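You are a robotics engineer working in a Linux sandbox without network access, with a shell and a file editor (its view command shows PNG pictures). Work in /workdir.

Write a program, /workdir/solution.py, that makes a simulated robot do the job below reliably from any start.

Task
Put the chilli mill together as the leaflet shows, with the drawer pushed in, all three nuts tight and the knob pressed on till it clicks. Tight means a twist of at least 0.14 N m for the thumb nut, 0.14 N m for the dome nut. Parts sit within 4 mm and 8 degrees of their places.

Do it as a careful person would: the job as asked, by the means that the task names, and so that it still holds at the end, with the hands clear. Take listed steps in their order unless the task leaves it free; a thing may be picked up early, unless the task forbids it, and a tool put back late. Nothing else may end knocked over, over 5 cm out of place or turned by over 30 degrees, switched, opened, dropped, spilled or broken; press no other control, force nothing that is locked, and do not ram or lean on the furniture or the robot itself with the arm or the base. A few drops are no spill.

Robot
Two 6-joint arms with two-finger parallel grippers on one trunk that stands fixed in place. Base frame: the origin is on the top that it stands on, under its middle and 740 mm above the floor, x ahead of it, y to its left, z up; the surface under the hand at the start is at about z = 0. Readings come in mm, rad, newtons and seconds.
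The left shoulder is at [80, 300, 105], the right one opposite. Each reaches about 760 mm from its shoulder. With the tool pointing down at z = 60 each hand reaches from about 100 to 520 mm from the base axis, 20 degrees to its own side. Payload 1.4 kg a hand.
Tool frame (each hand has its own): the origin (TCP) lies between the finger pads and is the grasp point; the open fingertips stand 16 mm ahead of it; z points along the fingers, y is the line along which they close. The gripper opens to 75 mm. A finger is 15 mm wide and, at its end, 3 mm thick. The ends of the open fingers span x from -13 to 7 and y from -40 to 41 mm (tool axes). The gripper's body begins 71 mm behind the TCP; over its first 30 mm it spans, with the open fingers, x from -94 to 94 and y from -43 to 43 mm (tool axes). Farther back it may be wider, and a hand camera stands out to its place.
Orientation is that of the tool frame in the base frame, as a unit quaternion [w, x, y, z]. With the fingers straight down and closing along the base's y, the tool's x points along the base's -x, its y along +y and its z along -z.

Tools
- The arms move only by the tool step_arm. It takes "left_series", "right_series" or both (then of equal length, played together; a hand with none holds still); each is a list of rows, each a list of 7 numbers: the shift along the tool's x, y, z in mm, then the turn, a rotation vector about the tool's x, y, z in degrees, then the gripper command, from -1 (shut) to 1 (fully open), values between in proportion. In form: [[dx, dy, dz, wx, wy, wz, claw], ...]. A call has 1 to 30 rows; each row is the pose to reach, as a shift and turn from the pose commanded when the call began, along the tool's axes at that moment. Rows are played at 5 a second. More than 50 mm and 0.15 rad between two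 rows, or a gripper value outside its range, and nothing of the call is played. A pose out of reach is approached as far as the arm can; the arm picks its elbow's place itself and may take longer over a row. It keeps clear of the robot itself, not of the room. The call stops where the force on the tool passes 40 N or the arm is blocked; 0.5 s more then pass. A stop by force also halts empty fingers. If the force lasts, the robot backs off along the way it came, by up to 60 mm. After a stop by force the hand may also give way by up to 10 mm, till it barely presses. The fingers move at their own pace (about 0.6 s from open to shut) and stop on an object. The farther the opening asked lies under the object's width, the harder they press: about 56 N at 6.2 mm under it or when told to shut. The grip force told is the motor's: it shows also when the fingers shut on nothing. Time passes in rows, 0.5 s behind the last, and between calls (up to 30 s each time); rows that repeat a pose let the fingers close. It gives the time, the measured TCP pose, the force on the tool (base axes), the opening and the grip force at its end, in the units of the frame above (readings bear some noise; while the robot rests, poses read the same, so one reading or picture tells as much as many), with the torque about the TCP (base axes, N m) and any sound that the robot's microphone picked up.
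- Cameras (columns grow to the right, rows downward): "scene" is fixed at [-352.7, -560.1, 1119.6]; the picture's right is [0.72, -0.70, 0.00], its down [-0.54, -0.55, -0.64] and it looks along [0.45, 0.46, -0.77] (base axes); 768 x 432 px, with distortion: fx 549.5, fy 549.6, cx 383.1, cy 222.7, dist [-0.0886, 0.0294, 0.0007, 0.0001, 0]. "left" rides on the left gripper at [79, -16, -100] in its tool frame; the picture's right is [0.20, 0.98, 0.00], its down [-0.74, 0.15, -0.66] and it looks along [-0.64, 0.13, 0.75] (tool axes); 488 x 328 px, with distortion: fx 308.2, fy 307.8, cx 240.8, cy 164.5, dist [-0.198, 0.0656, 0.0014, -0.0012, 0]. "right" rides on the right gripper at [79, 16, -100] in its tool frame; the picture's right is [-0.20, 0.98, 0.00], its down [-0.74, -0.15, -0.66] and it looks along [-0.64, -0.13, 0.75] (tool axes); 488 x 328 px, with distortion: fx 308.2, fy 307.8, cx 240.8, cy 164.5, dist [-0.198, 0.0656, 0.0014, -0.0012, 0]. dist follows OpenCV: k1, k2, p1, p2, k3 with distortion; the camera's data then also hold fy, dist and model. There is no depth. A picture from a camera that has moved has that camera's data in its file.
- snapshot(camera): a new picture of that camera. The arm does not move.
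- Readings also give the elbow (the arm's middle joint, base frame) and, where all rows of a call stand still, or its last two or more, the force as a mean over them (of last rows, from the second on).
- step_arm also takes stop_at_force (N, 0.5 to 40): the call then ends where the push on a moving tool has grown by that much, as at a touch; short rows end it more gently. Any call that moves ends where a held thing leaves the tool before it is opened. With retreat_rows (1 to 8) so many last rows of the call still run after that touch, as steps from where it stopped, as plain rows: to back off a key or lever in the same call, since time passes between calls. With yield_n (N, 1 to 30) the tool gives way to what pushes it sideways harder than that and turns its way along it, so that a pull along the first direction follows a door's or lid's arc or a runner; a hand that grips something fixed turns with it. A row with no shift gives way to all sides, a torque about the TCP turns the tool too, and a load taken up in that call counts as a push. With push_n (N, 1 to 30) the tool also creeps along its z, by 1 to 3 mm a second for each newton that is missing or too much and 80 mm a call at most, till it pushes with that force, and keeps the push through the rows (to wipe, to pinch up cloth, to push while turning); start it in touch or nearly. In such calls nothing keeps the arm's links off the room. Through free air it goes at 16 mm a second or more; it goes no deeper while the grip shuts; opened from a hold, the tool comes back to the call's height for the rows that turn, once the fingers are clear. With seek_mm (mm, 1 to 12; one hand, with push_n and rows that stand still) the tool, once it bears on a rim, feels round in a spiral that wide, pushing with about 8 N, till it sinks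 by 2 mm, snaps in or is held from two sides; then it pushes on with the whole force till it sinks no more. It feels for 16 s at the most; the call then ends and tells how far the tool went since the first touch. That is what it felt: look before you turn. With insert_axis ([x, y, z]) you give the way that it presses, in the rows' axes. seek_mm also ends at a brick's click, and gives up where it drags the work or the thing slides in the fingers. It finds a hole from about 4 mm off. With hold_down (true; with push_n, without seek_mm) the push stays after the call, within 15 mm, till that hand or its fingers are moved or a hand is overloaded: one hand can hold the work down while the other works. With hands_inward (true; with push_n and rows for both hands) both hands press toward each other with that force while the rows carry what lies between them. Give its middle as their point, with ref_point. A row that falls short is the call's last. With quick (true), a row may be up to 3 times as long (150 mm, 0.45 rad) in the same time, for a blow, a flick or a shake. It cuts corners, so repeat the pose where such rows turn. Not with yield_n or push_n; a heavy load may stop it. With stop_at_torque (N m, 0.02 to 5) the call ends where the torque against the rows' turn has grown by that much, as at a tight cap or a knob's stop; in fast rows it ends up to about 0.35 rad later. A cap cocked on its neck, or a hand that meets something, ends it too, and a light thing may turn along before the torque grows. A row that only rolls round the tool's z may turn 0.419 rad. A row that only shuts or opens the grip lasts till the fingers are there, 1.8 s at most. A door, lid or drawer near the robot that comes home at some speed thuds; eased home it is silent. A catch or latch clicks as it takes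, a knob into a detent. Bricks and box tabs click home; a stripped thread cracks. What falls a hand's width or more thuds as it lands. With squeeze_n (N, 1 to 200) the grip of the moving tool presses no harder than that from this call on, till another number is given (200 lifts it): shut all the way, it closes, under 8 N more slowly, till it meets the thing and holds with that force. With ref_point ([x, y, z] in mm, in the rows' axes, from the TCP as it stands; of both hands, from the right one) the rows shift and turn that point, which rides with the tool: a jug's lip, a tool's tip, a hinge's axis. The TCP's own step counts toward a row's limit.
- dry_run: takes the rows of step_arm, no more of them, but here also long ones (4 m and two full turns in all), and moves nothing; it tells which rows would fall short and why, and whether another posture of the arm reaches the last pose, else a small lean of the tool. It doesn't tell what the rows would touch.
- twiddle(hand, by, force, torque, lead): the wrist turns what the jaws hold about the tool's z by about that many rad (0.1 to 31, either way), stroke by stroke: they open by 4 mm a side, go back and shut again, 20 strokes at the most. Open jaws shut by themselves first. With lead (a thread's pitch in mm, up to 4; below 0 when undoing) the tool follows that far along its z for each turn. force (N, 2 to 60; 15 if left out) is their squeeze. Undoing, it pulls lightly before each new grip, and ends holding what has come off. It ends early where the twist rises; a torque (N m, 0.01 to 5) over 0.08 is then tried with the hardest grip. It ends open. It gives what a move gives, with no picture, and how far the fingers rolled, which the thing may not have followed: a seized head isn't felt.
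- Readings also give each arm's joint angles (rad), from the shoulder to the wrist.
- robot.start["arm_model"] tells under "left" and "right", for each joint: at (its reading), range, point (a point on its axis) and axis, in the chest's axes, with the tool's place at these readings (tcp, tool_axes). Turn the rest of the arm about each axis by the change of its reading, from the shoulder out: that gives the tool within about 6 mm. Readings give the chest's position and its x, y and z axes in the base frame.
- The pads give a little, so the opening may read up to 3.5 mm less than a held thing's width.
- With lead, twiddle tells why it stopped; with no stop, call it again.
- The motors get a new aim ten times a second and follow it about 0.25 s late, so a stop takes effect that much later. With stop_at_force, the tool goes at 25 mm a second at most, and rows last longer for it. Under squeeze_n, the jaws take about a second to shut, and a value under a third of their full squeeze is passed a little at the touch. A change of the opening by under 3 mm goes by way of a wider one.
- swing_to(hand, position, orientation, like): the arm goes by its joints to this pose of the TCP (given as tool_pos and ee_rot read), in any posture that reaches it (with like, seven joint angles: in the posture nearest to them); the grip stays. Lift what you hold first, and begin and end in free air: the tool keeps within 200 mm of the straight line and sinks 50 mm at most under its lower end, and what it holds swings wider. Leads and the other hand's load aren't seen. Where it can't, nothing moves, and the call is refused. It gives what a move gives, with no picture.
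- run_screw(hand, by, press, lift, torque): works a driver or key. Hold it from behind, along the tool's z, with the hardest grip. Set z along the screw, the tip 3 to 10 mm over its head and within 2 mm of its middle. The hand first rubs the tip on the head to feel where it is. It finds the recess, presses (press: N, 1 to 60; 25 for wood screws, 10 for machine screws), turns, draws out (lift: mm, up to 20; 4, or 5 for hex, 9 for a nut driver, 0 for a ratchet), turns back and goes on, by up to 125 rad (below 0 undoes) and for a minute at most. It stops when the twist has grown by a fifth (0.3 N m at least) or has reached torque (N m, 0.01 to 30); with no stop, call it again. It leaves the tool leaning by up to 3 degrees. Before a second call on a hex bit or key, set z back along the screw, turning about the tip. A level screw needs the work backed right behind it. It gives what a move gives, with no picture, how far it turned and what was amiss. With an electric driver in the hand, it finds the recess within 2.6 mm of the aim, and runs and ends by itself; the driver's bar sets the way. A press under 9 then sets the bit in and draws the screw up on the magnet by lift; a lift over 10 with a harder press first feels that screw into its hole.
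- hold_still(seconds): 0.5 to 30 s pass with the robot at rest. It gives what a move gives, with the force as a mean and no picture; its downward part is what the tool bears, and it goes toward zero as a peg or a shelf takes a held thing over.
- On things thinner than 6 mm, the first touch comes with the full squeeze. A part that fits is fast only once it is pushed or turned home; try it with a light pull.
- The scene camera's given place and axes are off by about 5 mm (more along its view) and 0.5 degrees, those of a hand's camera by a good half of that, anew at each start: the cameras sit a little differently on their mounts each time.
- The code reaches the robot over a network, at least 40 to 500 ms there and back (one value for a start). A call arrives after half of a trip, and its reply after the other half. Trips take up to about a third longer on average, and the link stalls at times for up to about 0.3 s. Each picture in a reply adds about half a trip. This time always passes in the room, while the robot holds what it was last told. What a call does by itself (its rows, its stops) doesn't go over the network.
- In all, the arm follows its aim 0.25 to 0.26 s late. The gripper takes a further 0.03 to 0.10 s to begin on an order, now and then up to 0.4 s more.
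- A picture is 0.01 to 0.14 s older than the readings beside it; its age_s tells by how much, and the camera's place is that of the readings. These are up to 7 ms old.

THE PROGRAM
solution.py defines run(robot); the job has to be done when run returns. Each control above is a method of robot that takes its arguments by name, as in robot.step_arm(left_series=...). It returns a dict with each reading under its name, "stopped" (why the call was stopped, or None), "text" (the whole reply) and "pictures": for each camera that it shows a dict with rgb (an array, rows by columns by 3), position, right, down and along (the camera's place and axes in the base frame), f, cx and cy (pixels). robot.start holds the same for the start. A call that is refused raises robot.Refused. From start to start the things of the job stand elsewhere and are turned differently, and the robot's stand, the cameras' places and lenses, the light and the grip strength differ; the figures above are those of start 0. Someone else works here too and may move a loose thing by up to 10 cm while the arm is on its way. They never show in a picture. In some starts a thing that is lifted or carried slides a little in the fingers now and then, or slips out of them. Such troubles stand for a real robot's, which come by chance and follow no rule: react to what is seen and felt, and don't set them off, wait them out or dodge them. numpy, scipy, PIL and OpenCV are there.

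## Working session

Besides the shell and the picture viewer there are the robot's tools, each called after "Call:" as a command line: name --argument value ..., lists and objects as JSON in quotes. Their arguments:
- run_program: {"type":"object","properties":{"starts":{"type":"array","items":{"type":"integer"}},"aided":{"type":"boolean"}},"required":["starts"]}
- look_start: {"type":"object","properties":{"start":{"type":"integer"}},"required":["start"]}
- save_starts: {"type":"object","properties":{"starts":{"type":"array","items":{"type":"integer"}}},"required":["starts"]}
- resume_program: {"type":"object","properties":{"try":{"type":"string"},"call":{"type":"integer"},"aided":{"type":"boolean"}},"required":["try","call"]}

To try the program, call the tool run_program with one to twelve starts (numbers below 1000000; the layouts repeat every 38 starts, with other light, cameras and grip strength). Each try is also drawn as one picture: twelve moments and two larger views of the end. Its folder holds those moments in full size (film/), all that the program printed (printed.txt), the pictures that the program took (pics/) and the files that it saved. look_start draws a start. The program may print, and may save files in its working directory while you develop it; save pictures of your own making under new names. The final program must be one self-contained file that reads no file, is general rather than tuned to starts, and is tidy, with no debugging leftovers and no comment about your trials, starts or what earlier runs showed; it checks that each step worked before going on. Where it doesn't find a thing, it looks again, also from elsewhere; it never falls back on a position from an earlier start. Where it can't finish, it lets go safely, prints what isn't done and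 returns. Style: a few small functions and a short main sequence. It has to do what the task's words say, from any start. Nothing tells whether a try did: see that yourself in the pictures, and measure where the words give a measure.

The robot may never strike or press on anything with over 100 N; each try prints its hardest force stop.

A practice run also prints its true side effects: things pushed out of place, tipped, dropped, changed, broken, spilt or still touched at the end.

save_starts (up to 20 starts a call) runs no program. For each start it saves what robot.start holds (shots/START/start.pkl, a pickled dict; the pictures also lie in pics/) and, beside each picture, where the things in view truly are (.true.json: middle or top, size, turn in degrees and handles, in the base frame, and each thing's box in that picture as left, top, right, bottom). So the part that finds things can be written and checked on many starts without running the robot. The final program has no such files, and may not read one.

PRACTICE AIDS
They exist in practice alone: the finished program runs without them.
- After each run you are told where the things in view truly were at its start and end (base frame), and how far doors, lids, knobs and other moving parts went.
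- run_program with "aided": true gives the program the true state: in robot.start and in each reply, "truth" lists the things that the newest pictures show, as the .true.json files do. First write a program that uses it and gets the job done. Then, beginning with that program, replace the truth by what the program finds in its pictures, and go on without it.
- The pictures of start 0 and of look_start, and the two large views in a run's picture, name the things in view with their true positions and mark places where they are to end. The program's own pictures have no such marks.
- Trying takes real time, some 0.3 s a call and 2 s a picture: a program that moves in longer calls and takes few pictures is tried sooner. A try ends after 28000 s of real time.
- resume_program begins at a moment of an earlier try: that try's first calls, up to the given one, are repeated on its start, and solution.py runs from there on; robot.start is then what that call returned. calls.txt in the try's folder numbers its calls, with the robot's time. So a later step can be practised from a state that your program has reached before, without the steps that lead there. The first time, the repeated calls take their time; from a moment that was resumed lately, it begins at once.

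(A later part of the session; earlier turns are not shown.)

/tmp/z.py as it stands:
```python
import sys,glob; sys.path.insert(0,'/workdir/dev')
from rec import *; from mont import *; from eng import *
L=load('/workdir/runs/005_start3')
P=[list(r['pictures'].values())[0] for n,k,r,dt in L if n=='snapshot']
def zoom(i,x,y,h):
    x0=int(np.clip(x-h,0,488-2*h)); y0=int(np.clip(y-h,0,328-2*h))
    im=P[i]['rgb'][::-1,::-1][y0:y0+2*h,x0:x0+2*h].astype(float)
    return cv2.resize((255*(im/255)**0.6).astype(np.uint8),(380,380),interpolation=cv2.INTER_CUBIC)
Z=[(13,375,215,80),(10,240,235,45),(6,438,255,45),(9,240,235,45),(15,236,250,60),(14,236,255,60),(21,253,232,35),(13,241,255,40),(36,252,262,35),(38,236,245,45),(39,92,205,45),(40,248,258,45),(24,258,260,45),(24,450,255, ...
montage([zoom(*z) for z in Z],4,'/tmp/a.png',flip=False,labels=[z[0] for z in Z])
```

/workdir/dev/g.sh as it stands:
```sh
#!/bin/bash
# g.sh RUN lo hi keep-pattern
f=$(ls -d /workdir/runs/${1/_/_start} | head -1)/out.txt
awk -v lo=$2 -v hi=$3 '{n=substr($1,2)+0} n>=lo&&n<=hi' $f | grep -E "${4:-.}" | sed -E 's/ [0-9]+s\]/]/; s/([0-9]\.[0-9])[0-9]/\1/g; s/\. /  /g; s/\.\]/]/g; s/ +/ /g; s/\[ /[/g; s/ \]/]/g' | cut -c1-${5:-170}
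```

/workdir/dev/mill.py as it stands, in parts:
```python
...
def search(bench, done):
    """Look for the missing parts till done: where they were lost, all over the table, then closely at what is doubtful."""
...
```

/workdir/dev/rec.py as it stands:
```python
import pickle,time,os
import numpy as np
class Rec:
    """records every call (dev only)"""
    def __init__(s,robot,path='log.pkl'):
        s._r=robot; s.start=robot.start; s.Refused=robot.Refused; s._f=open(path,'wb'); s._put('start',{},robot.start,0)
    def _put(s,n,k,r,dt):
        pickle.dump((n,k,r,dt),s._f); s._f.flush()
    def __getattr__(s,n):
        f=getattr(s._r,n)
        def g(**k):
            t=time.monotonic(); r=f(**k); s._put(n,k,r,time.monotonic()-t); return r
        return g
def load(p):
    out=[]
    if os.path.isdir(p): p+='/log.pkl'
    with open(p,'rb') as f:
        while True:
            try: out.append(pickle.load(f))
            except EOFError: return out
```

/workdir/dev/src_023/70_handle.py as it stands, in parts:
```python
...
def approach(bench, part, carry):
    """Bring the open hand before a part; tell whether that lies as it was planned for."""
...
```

```bash
cd /workdir/runs; for r in 020 021 022 023; do echo $r $(cat ${r}_*/out.txt | grep -c "settle") $(cat ${r}_*/out.txt | grep -c "settle 6") $(cat ${r}_*/out.txt | grep -c "does not get to its") $(cat ${r}_*/out.txt | grep -c "approach.*True"); done; cd ../dev; diff src_022/70_handle.py src/70_handle.py; diff src_022/50_plan.py src/50_plan.py
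```

```text
020 735 0 15 176
021 0 0 0 0
022 725 146 4 162
023 383 64 22 188
6c6
<     if abs(arm.opening + 1 - load.kind.width) > 5:
---
>     if not arm.holds(load.kind):
48c48,49
<     if not track(bench, look(bench, arm), part, 5):
---
>     support = track(bench, look(bench, arm), part, 5)
>     if not support:
50a52,55
>     if support < 0.52 and not part.vetted:
>         part.failed.pop()
>         scrutinise(bench, part)
>         return False
53c58
<         part.failed.clear()
---
>         part.failed, part.vetted = [], False
74a80,83
>     if not arm.holds(part.kind):
>         let_go(bench, arm)
>         part.vetted = False
>         raise Trouble('the fingers do not close on the %s' % part.kind.name)
124c133,134
<     align(bench, arm, move(z=6) @ pose, 2)
---
>     arm.settle(arm.line(move(z=6) @ pose @ inv(arm.grip), 60), 1.5)
>     regard_load(bench, arm)
127c137
<     part.failed.clear()
---
>     part.failed, part.vetted = [], False
132,133c142,143
< def put_by(bench, arm):
<     """Set the load down wherever the grip that the hand has allows."""
---
> def put_by(bench, arm, choice):
>     """Set the load down where the grip that the hand has allows; each further choice is a worse place."""
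135,137c145,152
<     poses = np.array([held for held, _ in stopovers(bench, part, (0, 0.8 * part.kind.tipping, 90))])
<     costs = bench.posture_cost(arm, arm.joints_for(poses @ inv(arm.grip)), OPEN, without(bench.obstacles(), part))
<     set_down(bench, arm, poses[np.argmin(costs + lean(poses) / 3 + norm((poses - part.pose)[:, :3, 3], axis=1) / 100)])
---
>     held = np.reshape([held for held, _ in stopovers(bench, part, (0, 0.8 * part.kind.tipping, 90, 135), [inv(arm.grip)])], (-1, 4, 4))
>     drops = np.repeat((0, 7, 15), len(held))
>     poses = move(z=drops) @ np.tile(held, (3, 1, 1))
>     costs = bench.posture_cost(arm, arm.joints_for(poses @ inv(arm.grip)), arm.opening + 15, without(bench.obstacles(), part))
>     costs += drops + lean(poses) / 3 + norm((poses - part.pose)[:, :3, 3], axis=1) / 100
>     for _ in range(choice):
>         costs[norm((poses - poses[np.argmin(costs)])[:, :3, 3], axis=1) < 50] += BLOCKED
>     set_down(bench, arm, poses[np.argmin(costs)])
150,151c165,166
<         part.failed.append((carry, BLOCKED, 9))
<     raise Trouble('no grip on the %s leads to its place' % parts[0].kind.name)
---
>     bench.forget(part)
>     raise Trouble('no grip on the %s leads to its place' % part.kind.name)
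169,173c184,188
<         part = arm.load
<         if part in bench.loose and abs(arm.opening + 1 - part.kind.width) < 5:
<             with suppress(Trouble):
<                 lift(bench, arm)
<                 put_by(bench, arm)
---
>         for choice in range(3):
>             if arm.load in bench.loose and arm.holds(arm.load.kind):
>                 with suppress(Trouble):
>                     lift(bench, arm)
>                     put_by(bench, arm, choice)
18c18
<     return tools, np.where(clear, ((tilt - 8) / 45) ** 2 + 0.05 * (height - kind.heights[0]), BLOCKED)
---
>     return tools, np.where(clear, ((tilt - 8) / 45) ** 2 + 0.05 * abs(height - kind.heights[0]), BLOCKED)
42c42
<         self.case = self.board = None
---
>         self.case = self.board = self.dish = None
44a45
>         self.unsteady = CRANK, KNOB     # fitted parts with too much play to place a camera by
90c91,92
<         return [*self.things(), *self.clutter, *self.fixtures(), Thing(LEAFLET_ROOM, self.board.pose @ move(178, pitch=18))]
---
>         around = [self.dish, Thing(DISH_FOOD, self.dish.pose), Thing(LEAFLET_ROOM, self.board.pose @ LEAFLET_BY_BOARD)]
>         return [*self.things(), *self.clutter, *self.fixtures(), *around]
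104a107
>         cost += arm.refusal_cost(joints)
190,191c193,197
< def stopovers(bench, part, leans):
<     """Poses in which a part may be let go on the board, each with the pose that it then rests in."""
---
> def stopovers(bench, part, leans, tools):
>     """Poses in which a part may be let go on the board, each with the pose that it then rests in.
> 
>     The part leans about the line along which one of the tools closes.
>     """
193,196c199,202
<     hinges = [unit(np.cross(part.pose[2, :3], (0, 0, 1)))] if lean(part.pose) < 160 else np.r_[np.eye(3)[:2], -np.eye(3)[:2]]
<     for place, angle, hinge, yaw in product(free_places(bench, part, obstacles), leans, hinges, range(0, 360, 30)):
<         held, rest = (bench.resting(part.shape, move(*place, yaw=yaw) @ twist([0, 0, 0, *a * hinge]) @ move(*-part.shape.middle))
<                       for a in (angle, angle * (angle > part.kind.tipping)))
---
>     tilts = {tuple(np.round(sign * angle * unit(tool[:3, 1] * (1, 1, 0)))) for tool in tools for angle in leans for sign in (1, -1)}
>     for place, tilt, yaw in product(free_places(bench, part, obstacles), sorted(tilts), range(0, 360, 30)):
>         held, rest = (bench.resting(part.shape, move(*place, yaw=yaw) @ turn @ move(*-part.shape.middle))
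>                       for turn in (move(0, 0, 0, *tilt), move(0, 0, 0, *tilt) if norm(tilt) > part.kind.tipping else move()))
226,227c232,233
<     for leans, fee in (([0], 5), ([0.8 * kind.tipping, 90], 12)):
<         if best.cost < fee + 1 or leans[0] and lean(part.pose) < 40:
---
>     for leans, fee in (([0], 5), ([0.8 * kind.tipping, 90], 12), ([135, 180], 60)):
>         if best.cost < fee + 1 or here.min() >= BLOCKED or leans[0] and lean(part.pose) < 40 and best.cost < BLOCKED:
229c235
<         for held, rest in stopovers(bench, part, leans):
---
>         for held, rest in stopovers(bench, part, leans, [tools[cheapest(costs)] for costs in here if costs.min() < BLOCKED]):cat: '021_*/out.txt': No such file or directory
cat: '021_*/out.txt': No such file or directory
cat: '021_*/out.txt': No such file or directory
cat: '021_*/out.txt': No such file or directory
```

```bash
cd /workdir/dev; cat z.py; cat truth.py; ./g.sh 023_3 109 126 . 200;  ./g.sh 023_4 124 136 . 200
```

```text
"""z.py run:id[,x,y,w] ...  crops of overlays"""
import sys,glob,cv2,numpy as np
ims=[]
for a in sys.argv[1:]:
    r,rest=a.split(':'); v=[int(x) for x in rest.split(',')]; run=sorted(glob.glob('/workdir/runs/%s'%r.replace('_','_start',1)))[-1]
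    im=cv2.imread(run+'/ov/%03d.jpg'%v[0])
    if im is None: im=cv2.resize(cv2.imread(glob.glob(run+'/pics/%03d_*.png'%v[0])[0])[::-1,::-1],None,fx=2,fy=2,interpolation=cv2.INTER_CUBIC)
    if len(v)>1: x,y,w=v[1:]; h=w*3//4; x=int(np.clip(x-w//2,0,im.shape[1]-w)); y=int(np.clip(y-h//2,0,im.shape[0]-h)); im=im[y:y+h,x:x+w]
    else: im=im[:,50:926]
    im=cv2.resize(im,(500,375),interpolation=cv2.INTER_AREA if im.shape[1]>500 else cv2.INTER_CUBIC); cv2.putText(im,a,(3,16),0,.5,(0,255,255),1); ims.append(im)
c=min(3,len(ims))
while len(ims)%c: ims.append(ims[0]*0)
cv2.imwrite('/tmp/a.png',np.vstack([np.hstack(ims[i:i+c]) for i in range(0,len(ims),c)]))
import json,glob,numpy as np
import mill; from mill import *
NAMES={'burr ring':(RING,(0,0,9)),'burr spindle':(SPINDLE,(0,0,61)),'crank knob':(KNOB,(0,0,18)),'dome nut':(DOME,(0,0,10)),'hopper lid':(LID,(0,0,10.5)),'mill crank':(CRANK,(0,-37.5,13)),'mill drawer':(DRAWER,(5.6,0,21)),'mill hopper':(HOPPER,(0,0,29)),'spacer ring':(SPACER,(0,0,5.5)),'thumb nut':(NUT,(0,0,7.5))}
def shot_truth(s):
    out=[]
    for f in sorted(glob.glob(f'/workdir/shots/{s}/pics/*.true.json')):
        out+=json.load(open(f))['things']
    return out
def from_truth(b,truth):
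    seen=set(); b.loose=[]
    for t in truth:
        key=(t['name'],*np.round(t['centre']))
        if key in seen: continue
        seen.add(key); P=move(*t['centre'],yaw=wrap(t['yaw']+90))
        if t['name']=='mill case': b.case=Thing(CASE,P@move(5.5,0,-49))
        elif 'board' in t['name']: b.board=Thing(BOARD,P@move(z=-5)); b.dish=Thing(DISH,b.board.pose@DISH_BY_BOARD)
        elif t['name'] in NAMES:
            k,c=NAMES[t['name']]
            if t.get('tilt'): P=move(*t['centre'])@move(pitch=-t['tilt'])@move(yaw=wrap(t['yaw']+90))
            b.loose.append(Thing(k.shape,P@move(*-np.array(c)),k))
[109] text: every row is in reach
[110] text: every row is in reach
[113] sight left s76 l332 [-0.5 -1.8 -0.9 0.1 -0.1 -0.0]
[113] fit burr ring s52 l476 [-0.3 0.2 0.1 0.1 0.2 0.0] at [416.8 25.7 9.9] lean 0.3 yaw 35.5
[113] approach ['burr ring'] -> True
[119] settle 6 miss [3.4 -1.2 1.7] slack 0.5
[120] sight left s53 l430 [-0.3 -3.1 1.1 0.1 0.1 0.0]
[120] fit burr ring s49 l558 [0.0 -0.1 0.6 -0.3 -0.0 -0.3] at [416.8 25.5 10.5] lean 0.3 yaw 35.2
[126] TROUBLE the left arm does not get to its place
[126] STEP drop
[126] plan ['burr ring'] -> left 11.6 tilt 8 az -0
[124] text: every row is in reach
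[125] text: left hand would fall short: row 4, 5, 6, 7, 8 (row 4: joint 4 at its end (1 is at the shoulder); short by 36.0 mm and 4.26 rad; another posture of the arm reaches the last pose)
[126] text: left hand would fall short: row 4, 5, 6, 7, 8 (row 4: joint 4 at its end (1 is at the shoulder); short by 44.0 mm and 4.65 rad; another posture of the arm reaches the last pose)
[127] text: left hand would fall short: row 4, 5, 6, 7, 8 (row 4: joint 4 at its end (1 is at the shoulder); short by 53.0 mm and 4.87 rad; another posture of the arm reaches the last pose)
[130] sight left s74 l495 [2.3 1.2 1.7 -0.2 0.5 0.0]
[130] fit spacer ring s82 l302 [0.0 -0.4 1.2 -0.1 -0.0 0.2] at [124.5 231.8 1.2] lean 0.2 yaw 2.7
[130] approach ['spacer ring'] -> True
[136] TROUBLE the left arm does not get to its place
[136] STEP drop
[136] plan ['spacer ring'] -> left 7.9 tilt 8 az 20
```

```bash
cd /workdir/dev; python z.py 023_3:113 023_3:120 023_4:130 023_3:281 023_5:106 023_6:100 023_11:142 023_1:108 023_1:120; ls ../runs/023_start3 | head -40; ls ../runs/023_start3/film; grep -c "settle 6" ../runs/022*/out.txt
```

```text
calls.txt
ck_c108.pkl
ck_c201.pkl
ck_c272.pkl
ck_c359.pkl
ck_c42.pkl
ck_c451.pkl
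ck_c501.pkl
ck_c584.pkl
ck_c635.pkl
ck_v178.pkl
ck_v240.pkl
ck_v303.pkl
ck_v332.pkl
ck_v423.pkl
ck_v478.pkl
ck_v525.pkl
ck_v556.pkl
ck_v610.pkl
ck_v712.pkl
ck_v80.pkl
film
film.png
log.pkl
out.txt
ov
pics
printed.txt
solution.py
00_0s.png
01_60s.png
02_108s.png
03_159s.png
04_236s.png
05_326s.png
06_513s.png
07_711s.png
08_927s.png
09_1082s.png
10_1287s.png
11_1445s.png
../runs/022_start103/out.txt:22
../runs/022_start107/out.txt:8
../runs/022_start113/out.txt:19
../runs/022_start42/out.txt:20
../runs/022_start47/out.txt:10
../runs/022_start48/out.txt:21
../runs/022_start50/out.txt:11
../runs/022_start62/out.txt:0
../runs/022_start66/out.txt:3
../runs/022_start71/out.txt:15
../runs/022_start77/out.txt:8
../runs/022_start89/out.txt:9[ WARN:0@0.069] global loadsave.cpp:275 findDecoder imread_('/workdir/runs/023_start1/ov/120.jpg'): can't open/read file: check file path/integrity
Traceback (most recent call last):
  File "/workdir/dev/z.py", line 7, in <module>
    if im is None: im=cv2.resize(cv2.imread(glob.glob(run+'/pics/%03d_*.png'%v[0])[0])[::-1,::-1],None,fx=2,fy=2,interpolation=cv2.INTER_CUBIC)
                                            ~~~~~~~~~~~~~~~~~~~~~~~~~~~~~~~~~~~~~~^^^
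IndexError: list index out of range
```

View /tmp/a.png

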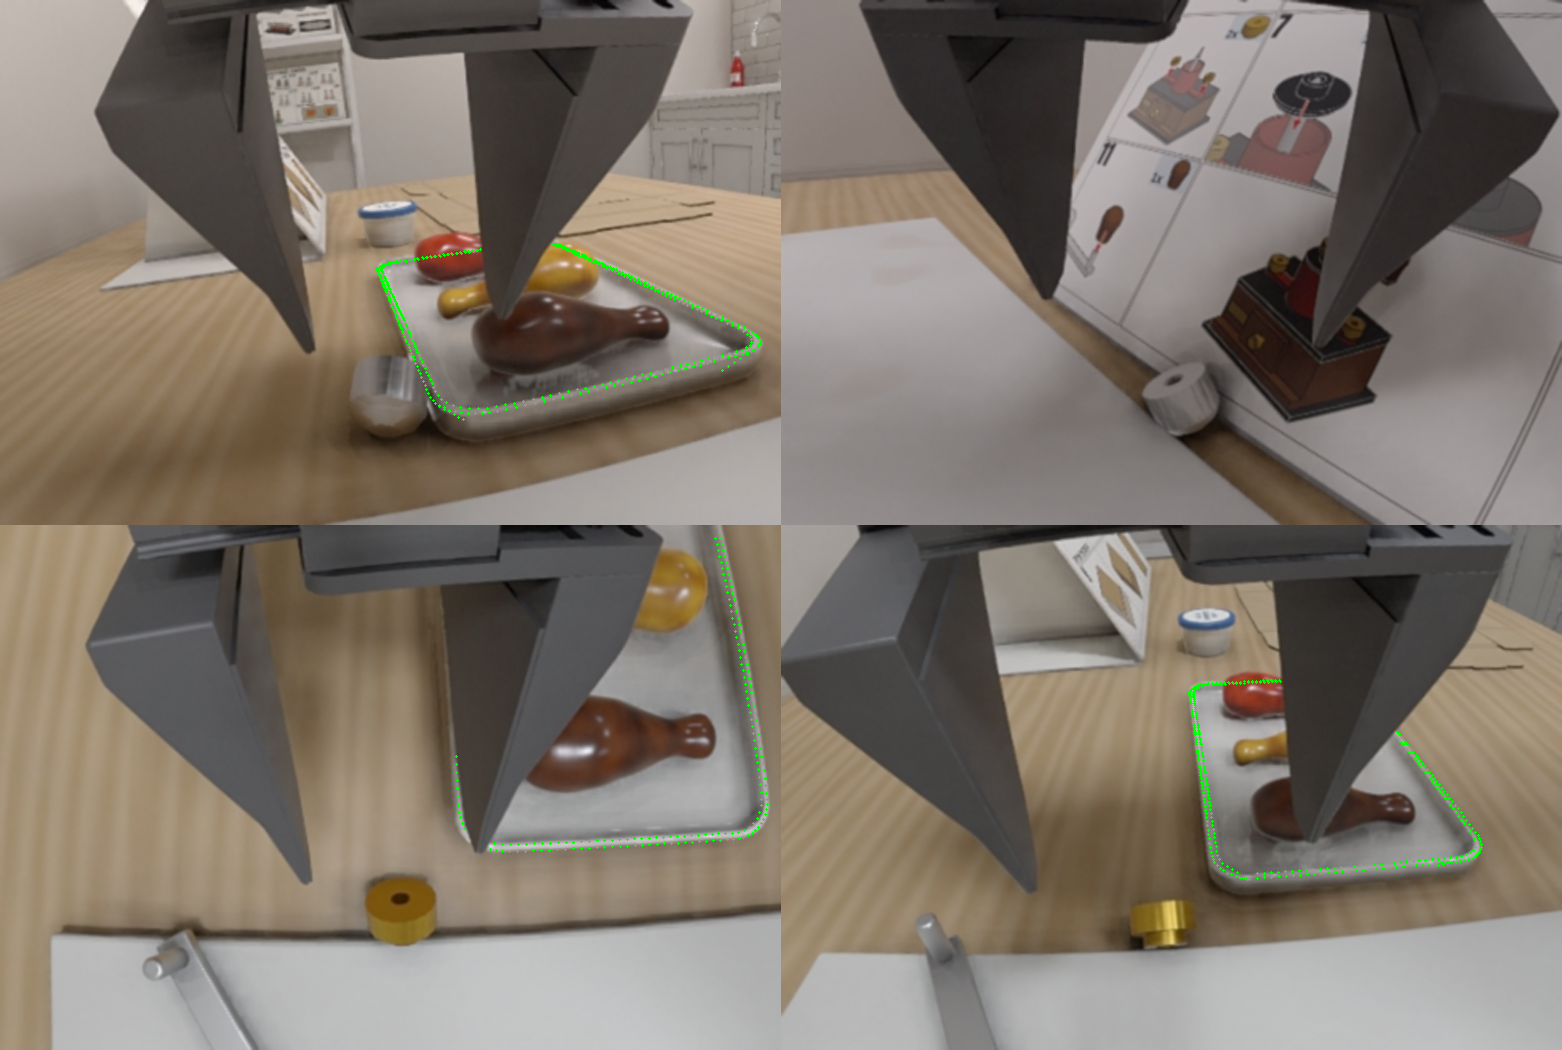

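```bash
cd /workdir/dev; python z.py 023_3:113 023_3:120 023_4:130 023_3:281 023_5:106 023_6:100 023_11:142 023_1:108; python cl.py 023_5:107:112 023_6:94:106 023_11:136:148 023_1:102:114 | cut -c1-200
```

```text
023_5
107 l 5 at [ 159.5 -214.    33.4] off [ 7.7 11.4  7.5] [ 13 -41  32  22 -22  11] F [-1.1  4.6  1.2] w 40.9 slack 0.81 
108 l 2 at [ 158.7 -217.1   33.5] off [ 8.8 11.3  8.9] [ 17 -42  30  20 -19 -13] F [-1.   6.4  1.7] w 40.9 slack 0.80 
109 l 2 at [ 158.1 -219.5   33.4] off [ 8.1  0.1 17. ] [ 18 -40  14  -8  11   6] F [0.5 3.4 2.2] w 40.9 slack 0.78 
110 l 2 at [ 157.4 -219.6   32.9] off [15.  -4.6 28.7] [ 18 -44 -29  23 -22   8] F [ 1.9  1.7 11.1] w 40.8 slack 0.78 
111 l 2 at [ 157.3 -219.6   32.7] off [15.7 -6.5 32.7] [ 19 -46 -40  29 -22  -2] F [ 0.9  4.  10. ] w 40.8 slack 0.78 
112 l 2 at [ 157.1 -219.6   32.6] off [16.1 -8.4 35.3] [ 19 -50 -40  24 -19  11] F [ 2.2  3.2 12. ] w 40.8 slack 0.79 
023_6
94 l 2 at [131.8  35.9  28.5] off [ 7.  -5.5 22.2] [ -1 -46 -49  56 -29  11] F [-0.4 -0.5 17.1] w 50.7 slack 0.78 
95 l 2 at [131.9  35.9  28.4] off [ 7.9 -6.5 22.7] [ -2 -45 -52  56 -35  12] F [-0.2 -0.3 17.8] w 50.7 slack 0.78 
96 l 2 at [132.2  36.   28.3] off [ 9.3 -6.5 22.8] [ -1 -45 -53  56 -40  13] F [ 0.3  1.4 17.9] w 50.7 slack 0.78 
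97 l 2 at [131.8  35.8  28.4] off [10.3 -6.3 22.8] [  0 -45 -53  56 -45  14] F [-0.7  1.2 17.8] w 50.7 slack 0.78 
98 l 2 at [132.4  36.   28.3] off [10.8 -6.1 22.6] [  0 -48 -50  53 -48  14] F [-0.4  0.  18.5] w 50.7 slack 0.79 
99 l 2 at [131.4  35.6  28.5] off [11.1 -6.2 22.8] [  1 -48 -51  53 -49  11] F [ 0.4 -1.2 19.4] w 50.7 slack 0.79 
101 l 2 at [132.2  35.8  28.6] off [11.3 -6.1 23. ] [ -2 -46 -53  56 -53  18] F [-0.9  0.5 19.1] w 50.7 slack 0.79 
102 l 2 at [131.8  35.6  28.6] off [12. -6. 23.] [  0 -46 -54  56 -53  20] F [-0.3 -0.5 19.2] w 50.8 slack 0.79 
103 l 2 at [131.7  35.6  28.6] off [11.2 -6.2 23. ] [ -3 -46 -53  56 -53  20] F [-0.4 -0.3 18.2] w 50.8 slack 0.79 
104 l 2 at [131.7  35.6  28.6] off [11.  -6.2 23. ] [ -4 -46 -53  56 -53  17] F [ 1.3  0.  19.7] w 50.8 slack 0.79 
105 l 2 at [131.7  35.6  28.6] off [10.9 -6.3 23. ] [ -4 -46 -53  56 -53  17] F [-1.  -0.2 18.5] w 50.7 slack 0.79 
106 l 2 at [131.7  35.6  28.6] off [10.9 -6.3 23. ] [ -4 -46 -53  56 -53  17] F [ 0.8  0.1 20. ] w 50.7 slack 0.79 
023_11
136 r 5 at [ 240.1 -179.8   21.6] off [-1.3 -1.   6.9] [  8 -18 -19  41  12   8] F [-3.  -1.2  8.8] w 47.9 slack 0.50 
137 r 2 at [ 240.9 -179.8   21.6] off [-5.1  1.9  7.1] [ 10 -24 -18  46 -19 -19] F [-5.1 -2.1 10.5] w 48.1 slack 0.50 
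138 r 2 at [ 240.9 -179.5   21.7] off [-10.   -0.9   4.2] [ 11 -28  -8  56 -22 -22] F [-6.1 -3.1 10.2] w 47.8 slack 0.50 
139 r 2 at [ 241.1 -179.6   21.5] off [-7.7  1.5  8.2] [ 12 -34 -18  60 -25 -22] F [-5.2 -2.  11.3] w 47.8 slack 0.50 
140 r 2 at [ 240.8 -179.4   21.2] off [-12.7  -1.9   3.5] [ 11 -34  -3  63 -27 -20] F [-8.9 -3.7 12. ] w 47.8 slack 0.50 
141 r 2 at [ 241.1 -179.8   21.3] off [-7.8  3.8  9.3] [ 13 -37 -21  62 -28   6] F [-6.9 -1.4 12. ] w 47.7 slack 0.50 
143 r 2 at [ 240.5 -179.7   20.6] off [-5.7 -1.9 11. ] [ 15 -40 -24  75   8   3] F [-5.8 -2.9 13.2] w 47.7 slack 0.50 
144 r 2 at [ 241.  -179.9   20.4] off [-8.3  3.3 11. ] [ 15 -38 -29  74 -31 -23] F [-7.2 -3.  14.2] w 47.8 slack 0.50 
145 r 2 at [ 241.  -179.9   20.2] off [-7.5  4.3 11.8] [ 16 -39 -30  72 -32 -22] F [-7.7 -3.  16.4] w 47.7 slack 0.50 
146 r 2 at [ 241.1 -180.    19.7] off [-7.   5.4 11.9] [ 15 -33 -35  73 -35 -13] F [-8.8 -2.9 17.6] w 47.8 slack 0.50 
147 r 2 at [ 241.3 -179.5   21.6] off [-8.4  4.1  7.4] [ 12  -9 -36  72 -38 -18] F [-4.5  0.2 12.1] w 48.0 slack 0.50 
148 r 2 at [ 241.3 -179.8   21.1] off [-5.4  6.6 14.4] [ 12 -42 -38  72 -37 -12] F [-6.8 -1.9 16.4] w 48.0 slack 0.50 
023_1
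102 l 5 at [76.5 63.7 18.9] off [ 0.1 -1.3  7.9] [  8 -14 -20  32  14  10] F [1.  1.8 7.2] w 59.7 slack 0.68 
103 l 2 at [76.1 63.6 19. ] off [4.6 2.5 6.9] [ 11 -14 -22  43 -17 -16] F [2.1 4.8 7.9] w 59.7 slack 0.68 
104 l 2 at [76.2 63.5 19. ] off [2.6 3.8 7. ] [ 13 -13 -22  49  -5 -17] F [2.2 3.6 9.7] w 59.7 slack 0.68 
105 l 2 at [76.1 63.5 19. ] off [3.9 5.1 7.6] [ 15 -16 -23  57 -11 -17] F [3.6 4.2 9.9] w 59.7 slack 0.68 
106 l 2 at [76.  63.5 19. ] off [3.4 3.9 8.6] [ 14 -20 -22  54  -6 -11] F [ 3.6  3.4 10.6] w 59.6 slack 0.68 
107 l 2 at [76.  63.3 19.1] off [ 3.1 10.8  4.1] [ 13 -21  -6  57 -17 -17] F [0.7 6.1 7.5] w 59.6 slack 0.68 
109 l 2 at [76.  63.7 19.1] off [7.7 5.6 7.4] [ 22 -13 -28  63 -24 -15] F [ 3.7  4.  10.9] w 59.7 slack 0.68 
110 l 2 at [75.7 63.8 19. ] off [10.3  4.1  6.3] [ 24  -8 -29  59 -32   7] F [4.7 3.2 9.9] w 59.7 slack 0.68 
111 l 2 at [75.5 63.8 18.8] off [11.8  3.4  9.4] [ 26 -23 -30  58 -40 -23] F [ 4.6  5.7 13. ] w 59.7 slack 0.68 
112 l 2 at [75.  63.9 18.8] off [13.   3.2  9.8] [ 25 -26 -31  57 -49 -28] F [ 5.   5.  14.3] w 59.7 slack 0.68 
113 l 2 at [75.2 63.9 18.8] off [12.2  3.3 10.1] [ 19 -29 -31  58 -53 -32] F [ 4.5  5.5 13.8] w 59.7 slack 0.68 
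114 l 2 at [75.  63.9 18.8] off [13.5  3.1 10.8] [ 24 -31 -31  58 -53 -35] F [ 6.6  5.9 15.5] w 59.7 slack 0.68 
```

View /tmp/a.png

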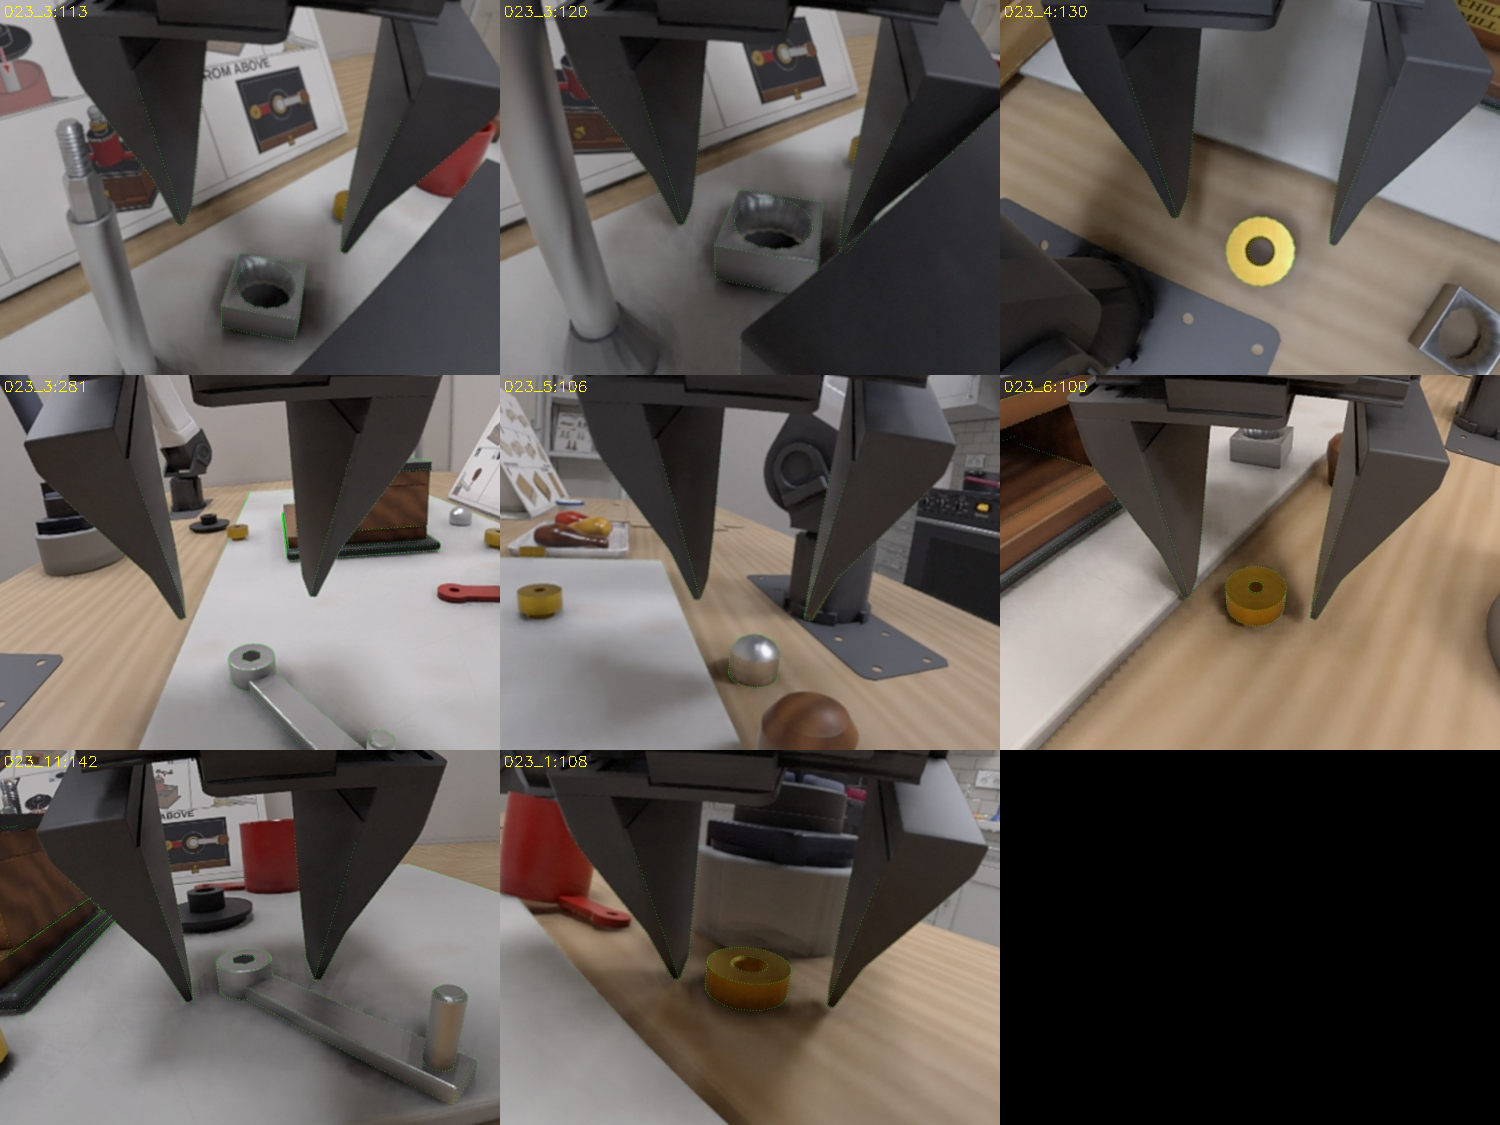

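```bash
cd /workdir/runs; cat > /tmp/s.py <<'E'
import re,glob,numpy as np,collections
for r in ('022','023'):
    d=collections.defaultdict(list)
    for f in glob.glob(r+'_*/out.txt'):
        L=open(f).read().split('\n'); ctx='';
        for i,l in enumerate(L):
            if 'approach' in l and 'True' in l: ctx='grasp'; k=0
            if ' load ' in l: ctx='load'
            if 'best_stroke' in l: ctx='screw'
            if 'let go' in l: ctx='other'
            m=re.search(r'settle (\d+) miss \[(.*?)\]',l)
            if m:
                miss=np.array(m[2].split(),float); c=ctx+(str(min(k,2)) if ctx=='grasp' else ''); d[c].append((int(m[1]),np.linalg.norm(miss),*miss))
                if ctx=='grasp': k+=1
    for c,v in sorted(d.items()):
        v=np.array(v); print(r,c,len(v),'iters',np.bincount(v[:,0].astype(int)),'miss pct',np.percentile(v[:,1],[50,75,90,97]).round(1),'>2:',(v[:,1]>2).sum(),'>3',(v[:,1]>3).sum())
E
python /tmp/s.py
```

```text
022 grasp0 160 iters [ 0 21 42 38 19 15 24  0  0  0  0  0  0  1] miss pct [1.1 1.3 1.8 3. ] >2: 14 >3 6
022 grasp1 78 iters [ 0 28 23 10  3  5  8  0  0  0  0  0  0  0  0  0  0  0  0  0  0  1] miss pct [1.1 1.4 1.5 3.6] >2: 7 >3 5
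022 grasp2 32 iters [ 0 10  7  5  1  4  5] miss pct [1.2 1.4 2.6 3.5] >2: 4 >3 3
022 load 261 iters [ 0 25 43 46 38 37 72] miss pct [0.7 1.2 1.6 2.5] >2: 16 >3 5
022 other 20 iters [0 2 5 3 3 1 6] miss pct [0.7 0.9 1.5 2.2] >2: 2 >3 0
022 screw 174 iters [ 0 38 31 33 19 22 31] miss pct [0.8 0.9 1.1 2.1] >2: 7 >3 3
023 grasp0 175 iters [ 0 29 37 41 29 14 24  1] miss pct [1.1 1.4 1.9 4. ] >2: 18 >3 11
023 grasp1 83 iters [ 0 23 33 14  0  1 12] miss pct [1.  1.3 2.  4.4] >2: 9 >3 6
023 grasp2 34 iters [ 0 10  7  5  2  1  9] miss pct [1.2 1.6 3.3 4.7] >2: 7 >3 4
023 load 91 iters [ 0 12 13 15 22 10 19] miss pct [1.1 1.3 1.5 3. ] >2: 7 >3 3
```

```bash
cd /workdir/dev; for x in "2 432 440" "2 668 695" "3 716 724" "5 213 220" "5 340 348" "5 456 464" "6 446 453" "9 424 452" "9 707 715" "11 183 190"; do set -- $x; echo "== $1"; ./g.sh 023_$1 $2 $3 'fit|plan|settle|TROUB|STOP|load|approach' 150; done
```

```text
== 2
[433] settle 6 miss [-2.0 1.8 3.9] slack 0.3
[434] fit spindle s64 l685 [-0.6 0.5 -3.7 -0.3 -0.4 1.2] at [357.0 157.5 20.5] lean 91.6 yaw -150.9
[440] TROUBLE the right arm does not get to its place
[440] plan ['spindle'] -> left 6.1 tilt 68 az -160
== 2
[668] text: right hand out of reach, approached as far as the arm can: row 1 (row 1: the arm would meet the robot's body; short by 14.0 mm and 0.02 ra
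[670] text: right hand out of reach, approached as far as the arm can: row 1 (row 1: the arm would meet the robot's body; short by 16.0 mm and 0.0 rad
[672] text: right hand out of reach, approached as far as the arm can: row 1 (row 1: the arm would meet the robot's body; short by 15.0 mm and 0.0 rad
[674] text: right hand out of reach, approached as far as the arm can: row 1 (row 1: the arm would meet the robot's body; short by 17.0 mm and 0.0 rad
[676] text: right hand out of reach, approached as far as the arm can: row 1 (row 1: the arm would meet the robot's body; short by 18.0 mm and 0.0 rad
[678] text: right hand out of reach, approached as far as the arm can: row 1 (row 1: the arm would meet the robot's body; short by 16.0 mm and 0.0 rad
[678] TROUBLE the right arm does not get to its place
[681] plan ['spacer ring'] -> left 4.6 tilt 45 az -170
[689] fit spacer ring s72 l367 [2.0 -1.6 1.6 -0.4 0.3 -0.6] at [164.5 250.1 8.3] lean 30.2 yaw -127.4
[689] fit spacer ring s68 l369 [-0.1 -1.0 -2.6 5.4 0.1 1.4] at [159.5 251.4 7.3] lean 5.4 yaw -125.5
[689] fit spacer ring s71 l312 [0.1 -1.4 0.4 -0.3 0.4 0.3] at [161.4 250.4 8.7] lean 16.5 yaw -126.5
[689] fit spacer ring s72 l374 [1.9 -1.5 0.3 -0.3 -0.4 -1.7] at [164.4 250.2 8.7] lean 30.5 yaw -128.6
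[689] approach ['spacer ring'] -> True
[695] TROUBLE the left arm does not get to its place
== 3
[718] fit hopper s73 l716 [0.5 -0.0 -0.8 0.0 -0.2 0.8] at [356.1 -97.5 28.2] lean 15.1 yaw 117.3
[718] approach ['hopper'] -> True
[724] TROUBLE the right arm does not get to its place
== 5
[214] fit dome nut s69 l240 [-0.9 1.6 -0.2 0.8 -0.2 0] at [357.9 -230.2 29.0] lean 178.9 yaw -130.6
[214] approach ['dome nut'] -> True
[220] TROUBLE the right arm does not get to its place
[220] plan ['dome nut'] -> right 23.6 tilt 135 az -130
== 5
[342] fit spacer ring s63 l343 [1.5 1.7 -0.4 -0.1 0.1 0.0] at [200.9 -43.1 9.6] lean 0.1 yaw 3.1
[342] approach ['spacer ring'] -> True
[348] TROUBLE the right arm does not get to its place
[348] plan ['spacer ring'] -> right 0.1 tilt 23 az 30
== 5
[458] fit hopper s66 l1259 [-0.2 1.6 -0.7 1.4 1.3 0.4] at [425.6 -139.1 36.7] lean 90.3 yaw -65.2
[458] approach ['hopper'] -> True
[464] TROUBLE the right arm does not get to its place
[464] plan ['hopper'] -> right 1.4 tilt 45 az 170
== 6
[447] fit spindle s45 l561 [0.4 -0.1 -0.5 0.3 0.2 -0.2] at [355.5 237.1 44.2] lean 91.6 yaw -178.5
[447] load spindle [46.8 158.1 34.3 108.8 -67.9 -124.6] spindle[311 250 43] y-123 t92
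[450] fit spindle s50 l537 [-0.0 0.0 0.1 0.8 -0 -0.4] at [308.6 90.3 103.6] lean 2.4 yaw 62.5
[450] load spindle [0.1 11.2 93.7 1.8 1.6 62.5] spindle[318 71 164] y152 t3
[452] fit spindle s56 l536 [-0.0 -0.0 0.0 -0.0 -0.0 0.0] at [296.8 242.1 28.7] lean 0.8 yaw 59.6
[452] load spindle [-11.8 163.0 18.8 0.7 0.3 59.7] spindle[305 222 89] y149 t1
[453] STOP step_arm stopped in row 3 (left hand): the force on the tool passed its limit at 40 N (the readings are from after the stop); the commanded
[453] TROUBLE the left arm does not get to its place
== 9
[424] fit dome nut s70 l230 [-1.1 0.0 -0.4 0.3 0.3 -0.3] at [424.5 -259.1 26.9] lean 179.8 yaw -21.4
[424] approach ['dome nut'] -> True
[430] TROUBLE the right arm does not get to its place
[430] plan ['dome nut'] -> right 23.3 tilt 142 az -20
[435] fit dome nut s54 l178 [0.7 0.8 0.4 -2.4 -3.8 -0.0] at [424.6 -257.7 27.4] lean 175.6 yaw -67.7
[435] approach ['dome nut'] -> True
[441] TROUBLE the right arm does not get to its place
[441] plan ['dome nut'] -> right 22.2 tilt 135 az 80
[446] fit dome nut s75 l224 [-3.0 0.5 0.1 3.8 2.2 0.3] at [422.0 -257.9 27.5] lean 178.1 yaw 89.3
[446] approach ['dome nut'] -> True
[452] TROUBLE the right arm does not get to its place
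[452] plan ['drawer'] -> left 5.1 tilt 0 az -60
== 9
[707] fit thumb nut s71 l349 [0.1 -0.1 -0.2 0.0 -0.2 0.1] at [218.9 -101.8 50.7] lean 179.6 yaw 131.4
[707] load thumb nut [-91 -115.5 40.8 -2.7 -179.8 0.5] spindle[395 155 71] y-90 t0 nut[159 -194 8] y-110 t0 nut[225 -107 44] y-37 t180 nut[429 -262 20
[709] fit thumb nut s54 l350 [0.2 0.0 -0.4 0.1 0.0 0.0] at [412.9 -163.4 47.2] lean 135.5 yaw 150.7
[709] load thumb nut [103.1 -176.9 37.3 141.3 68.5 62.2] spindle[395 155 71] y-90 t0 nut[159 -194 8] y-110 t0 nut[423 -167 43] y-162 t135 nut[429 -262
[715] TROUBLE the right arm does not get to its place
== 11
[184] fit crank s64 l762 [0.6 -0.3 0.2 0.2 0.8 1.8] at [225.2 -173.9 9.7] lean 0.9 yaw 33.1
[184] approach ['crank'] -> True
[190] TROUBLE the right arm does not get to its place
```

```bash
cd /workdir/dev; python cl.py 023_9:425:430 023_9:436:441 023_5:215:220 023_3:719:724 023_5:459:464 023_6:451:454 023_5:343:348 023_9:710:715| cut -c1-160; python z.py 023_9:424 023_9:435 023_5:214 023_3:718 023_5:458 023_6:452 023_5:342 023_9:709 023_2:689
```

```text
023_9
425 r 5 at [ 423.  -273.9   35.2] off [  4.2 -10.2  20.3] [-28 -40 -34  62  -9 -12] F [-1.4 -4.2  9.9] w 50.8 slack 0.49 
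426 r 2 at [ 423.  -273.4   35. ] off [  6.7 -15.5  21. ] [-34 -48 -41  68  13   4] F [-2.1 -9.2 14.7] w 50.8 slack 0.49 
427 r 2 at [ 423.1 -273.3   34.4] off [  9.6 -19.1  24.1] [-42 -54 -49  72  14  12] F [-2.5 -9.7 16.6] w 50.6 slack 0.49 
428 r 2 at [ 423.1 -273.    34.4] off [ 11.  -21.5  24.6] [-47 -56 -52  71  19   8] F [ -2.2 -11.3  19.5] w 50.6 slack 0.49 
429 r 2 at [ 423.  -272.9   34.5] off [ 12.5 -21.9  25.4] [-46 -58 -54  69  20  16] F [ -2.3 -11.4  19.2] w 50.6 slack 0.49 
430 r 2 at [ 422.9 -272.9   34.5] off [ 13.6 -22.8  25.4] [-47 -59 -57  66  25  16] F [ -1.7 -10.4  20.3] w 50.3 slack 0.49 
023_9
436 r 5 at [ 426.2 -246.7   39.6] off [ 1.5 10.6 15.6] [ 17 -34 -40  61 -29  -5] F [-0.6  4.9 11.9] w 50.6 slack 0.66 
437 r 2 at [ 426.4 -247.7   40.1] off [ 3.6 13.9 19.3] [ 22 -42 -47  67 -33 -28] F [ 0.2  6.4 13.2] w 50.6 slack 0.66 
438 r 2 at [ 426.3 -248.1   40.2] off [ 5.1 16.8 22.5] [ 26 -50 -53  72 -37 -34] F [-1.8  4.9 15.9] w 50.6 slack 0.66 
439 r 2 at [ 426.1 -249.7   40.9] off [ 6.1 18.  23.9] [ 30 -58 -47  61 -32 -41] F [-1.   6.3 17.7] w 50.6 slack 0.67 
440 r 2 at [ 425.9 -250.    40.2] off [10.6 15.4 32.2] [ 31 -58 -51  61  19 -46] F [-1.2  6.6 19.2] w 50.4 slack 0.67 
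441 r 2 at [ 425.9 -250.9   40.3] off [ 8.5 19.6 25.1] [ 30 -59 -53  59 -34 -49] F [-1.3  6.  19.3] w 50.5 slack 0.67 
023_5
215 r 5 at [ 352.8 -234.2   39.3] off [ 2.9 -8.1 15.3] [-21 -60 -25  70  19  -2] F [-8.9 -6.1 19.8] w 50.1 slack 0.39 
216 r 2 at [ 352.7 -233.9   39.1] off [  6.  -11.2  17.8] [-29 -67 -31  75  20  19] F [-10.8  -6.2  20.4] w 50.1 slack 0.39 
217 r 2 at [ 352.2 -233.7   37.9] off [  8.8 -13.7  20.1] [-37 -70 -37  76  16  16] F [-12.1  -5.5  22.6] w 50.0 slack 0.40 
218 r 2 at [ 353.3 -232.6   37.9] off [ 11.8 -15.   21.7] [-38 -73 -42  66  17   1] F [-11.  -10.1  23.9] w 50.4 slack 0.39 
219 r 2 at [ 353.1 -232.7   37.5] off [ 14.4 -14.3  24.8] [-38 -73 -47  66   3  19] F [-9.2 -9.6 26.3] w 50.4 slack 0.40 
220 r 2 at [ 353.  -232.7   37.4] off [ 15.  -16.2  22.2] [-38 -74 -46  62  20  22] F [-7.8 -9.6 25.6] w 50.4 slack 0.39 
023_3
719 r 5 at [ 364.5 -104.6  106.7] off [-7.8  6.  38.6] [ 13 -69 -59  82 -27   0] F [-2.1 -0.6 18.9] w 74.5 slack 0.34 
720 r 2 at [ 364.6 -104.6  106.4] off [-8.5  7.1 43.3] [ 13 -75 -70  93 -38 -21] F [-3.  -0.3 19.8] w 74.5 slack 0.34 
721 r 2 at [ 364.6 -104.7  105.9] off [-8.8  8.4 47.6] [ 14 -90 -67  90 -45 -26] F [-5.  -2.2 22.2] w 74.5 slack 0.35 
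722 r 2 at [ 364.6 -104.7  105.8] off [-9.4  9.  50.2] [ 13 -93 -73  99 -53 -30] F [-5.7 -2.4 22.4] w 74.5 slack 0.35 
723 r 2 at [ 364.5 -104.6  105.8] off [-8.3  8.5 51.3] [  9 -93 -77 100 -55 -34] F [-4.9 -2.4 23.2] w 74.5 slack 0.35 
724 r 2 at [ 364.5 -104.6  105.7] off [-8.6  9.  51.3] [ 10 -94 -75  98 -57 -37] F [-4.8 -1.7 23.5] w 74.5 slack 0.35 
023_5
459 r 5 at [ 431.7 -184.7   50.6] off [ 6.1 -6.8 13.4] [-11 -29 -34  42  26  -1] F [ 0.3 -2.9  6.2] w 74.8 slack 0.73 
460 r 2 at [ 431.7 -184.3   50.4] off [  9.6 -10.   16.2] [-19 -35 -42  48  32  21] F [ 2.9 -5.8 12.2] w 75.0 slack 0.73 
461 r 2 at [ 431.3 -183.8   50.3] off [ 12.1 -13.   18.9] [-27 -41 -47  53  36  26] F [ 1.3 -7.9 12.9] w 75.0 slack 0.73 
462 r 2 at [ 431.2 -183.4   50.1] off [ 14.7 -15.8  21.5] [-33 -47 -53  58  40  34] F [ 1.2 -8.1 14.8] w 75.0 slack 0.73 
463 r 2 at [ 430.7 -183.    50. ] off [ 16.2 -18.   21.9] [-39 -54 -47  46  43  37] F [  1.7 -10.6  15.6] w 74.9 slack 0.73 
464 r 2 at [ 430.5 -182.9   49.8] off [ 16.6 -18.1  21.6] [-39 -54 -47  45  46  40] F [-0.5 -8.5 16.5] w 75.0 slack 0.73 
023_6
451 l 11 at [285.9 215.   84.9] off [-0.8 -2.7 -0.8] [-10   7  -9  15   8 -17] F [-1.3 -1.2 -0.6] w 10.9 slack 0.20 
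453 l 3 at [285.9 214.1  72.6] off [ 0.9 -4.8  3.4] [ -3 -22 -24  47  18   7] F [ 1.6 -1.1 -0.8] w 10.9 slack 0.18 stopped in row 3 (left hand): the force 
454 l 0 at [285.6 214.4  72.9] off [-0.3  0.3  0.3] [-1 -6  2  1  1 -1] F [0.2 1.2 1. ] w 10.9 slack 0.18 
023_5
343 r 5 at [191.7 -33.   29.7] off [-3.6  1.2 10.2] [ 10 -21 -22  42  -4  10] F [-0.9 -1.2  7.3] w 60.1 slack 0.84 
344 r 2 at [192.1 -33.1  29.5] off [-7.8 -1.6  8.7] [ 11 -25 -14  48 -20  -1] F [-3.3 -2.3  7.2] w 60.1 slack 0.84 
345 r 2 at [192.4 -32.9  29.7] off [-10.9  -7.2   6. ] [ 11 -29   0  55 -25 -10] F [-4.  -3.   7.2] w 59.8 slack 0.85 
346 r 2 at [192.5 -32.8  29.6] off [-11.6  -8.6   6.2] [  9 -33   2  60 -30 -12] F [-3.8 -4.5  7.2] w 59.8 slack 0.85 
347 r 2 at [192.4 -32.8  29.6] off [-11.6  -7.5   8. ] [  8 -35  -3  63 -33 -13] F [-3.8 -4.7  8.2] w 59.8 slack 0.84 
348 r 2 at [192.2 -33.   29.4] off [-10.5  -0.3  13.7] [ 12 -39 -22  63 -36  -9] F [-4.2 -2.9 11.4] w 59.8 slack 0.84 
023_9
710 r 3 at [ 420.4 -166.8   37.5] off [-1.3  6.8 10.4] [ 12 -24 -14  25 -16 -13] F [-0.3 -0.3  2.5] w 23.6 slack 0.87 
711 r 2 at [ 416.8 -166.2   44.3] off [ -8.3  -2.3 -15.6] [ 11  14  36 -18  17 -12] F [ 0.7  0.2 -2.3] w 23.6 slack 0.87 
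712 r 2 at [ 423.3 -167.8   44.1] off [-16.1   0.1  -6.5] [  7 -24  34  27 -17  17] F [-3.  -0.5 -1. ] w 23.6 slack 0.88 
713 r 2 at [ 422.5 -167.9   45.9] off [ -6.5  -0.5 -15. ] [  3  17  32 -22  -9 -15] F [ 0.5 -0.3 -1.9] w 23.6 slack 0.88 
714 r 2 at [ 415.5 -170.3   38.8] off [4.6 3.5 6.4] [  6  -9  -4 -16  -1 -15] F [1.2 0.1 0.3] w 23.6 slack 0.87 
715 r 2 at [ 425.6 -168.2   48.6] off [-12.6  -2.4 -12.5] [  4   4  22  27  -9 -13] F [-1.7 -0.5 -1.7] w 23.6 slack 0.89 
```

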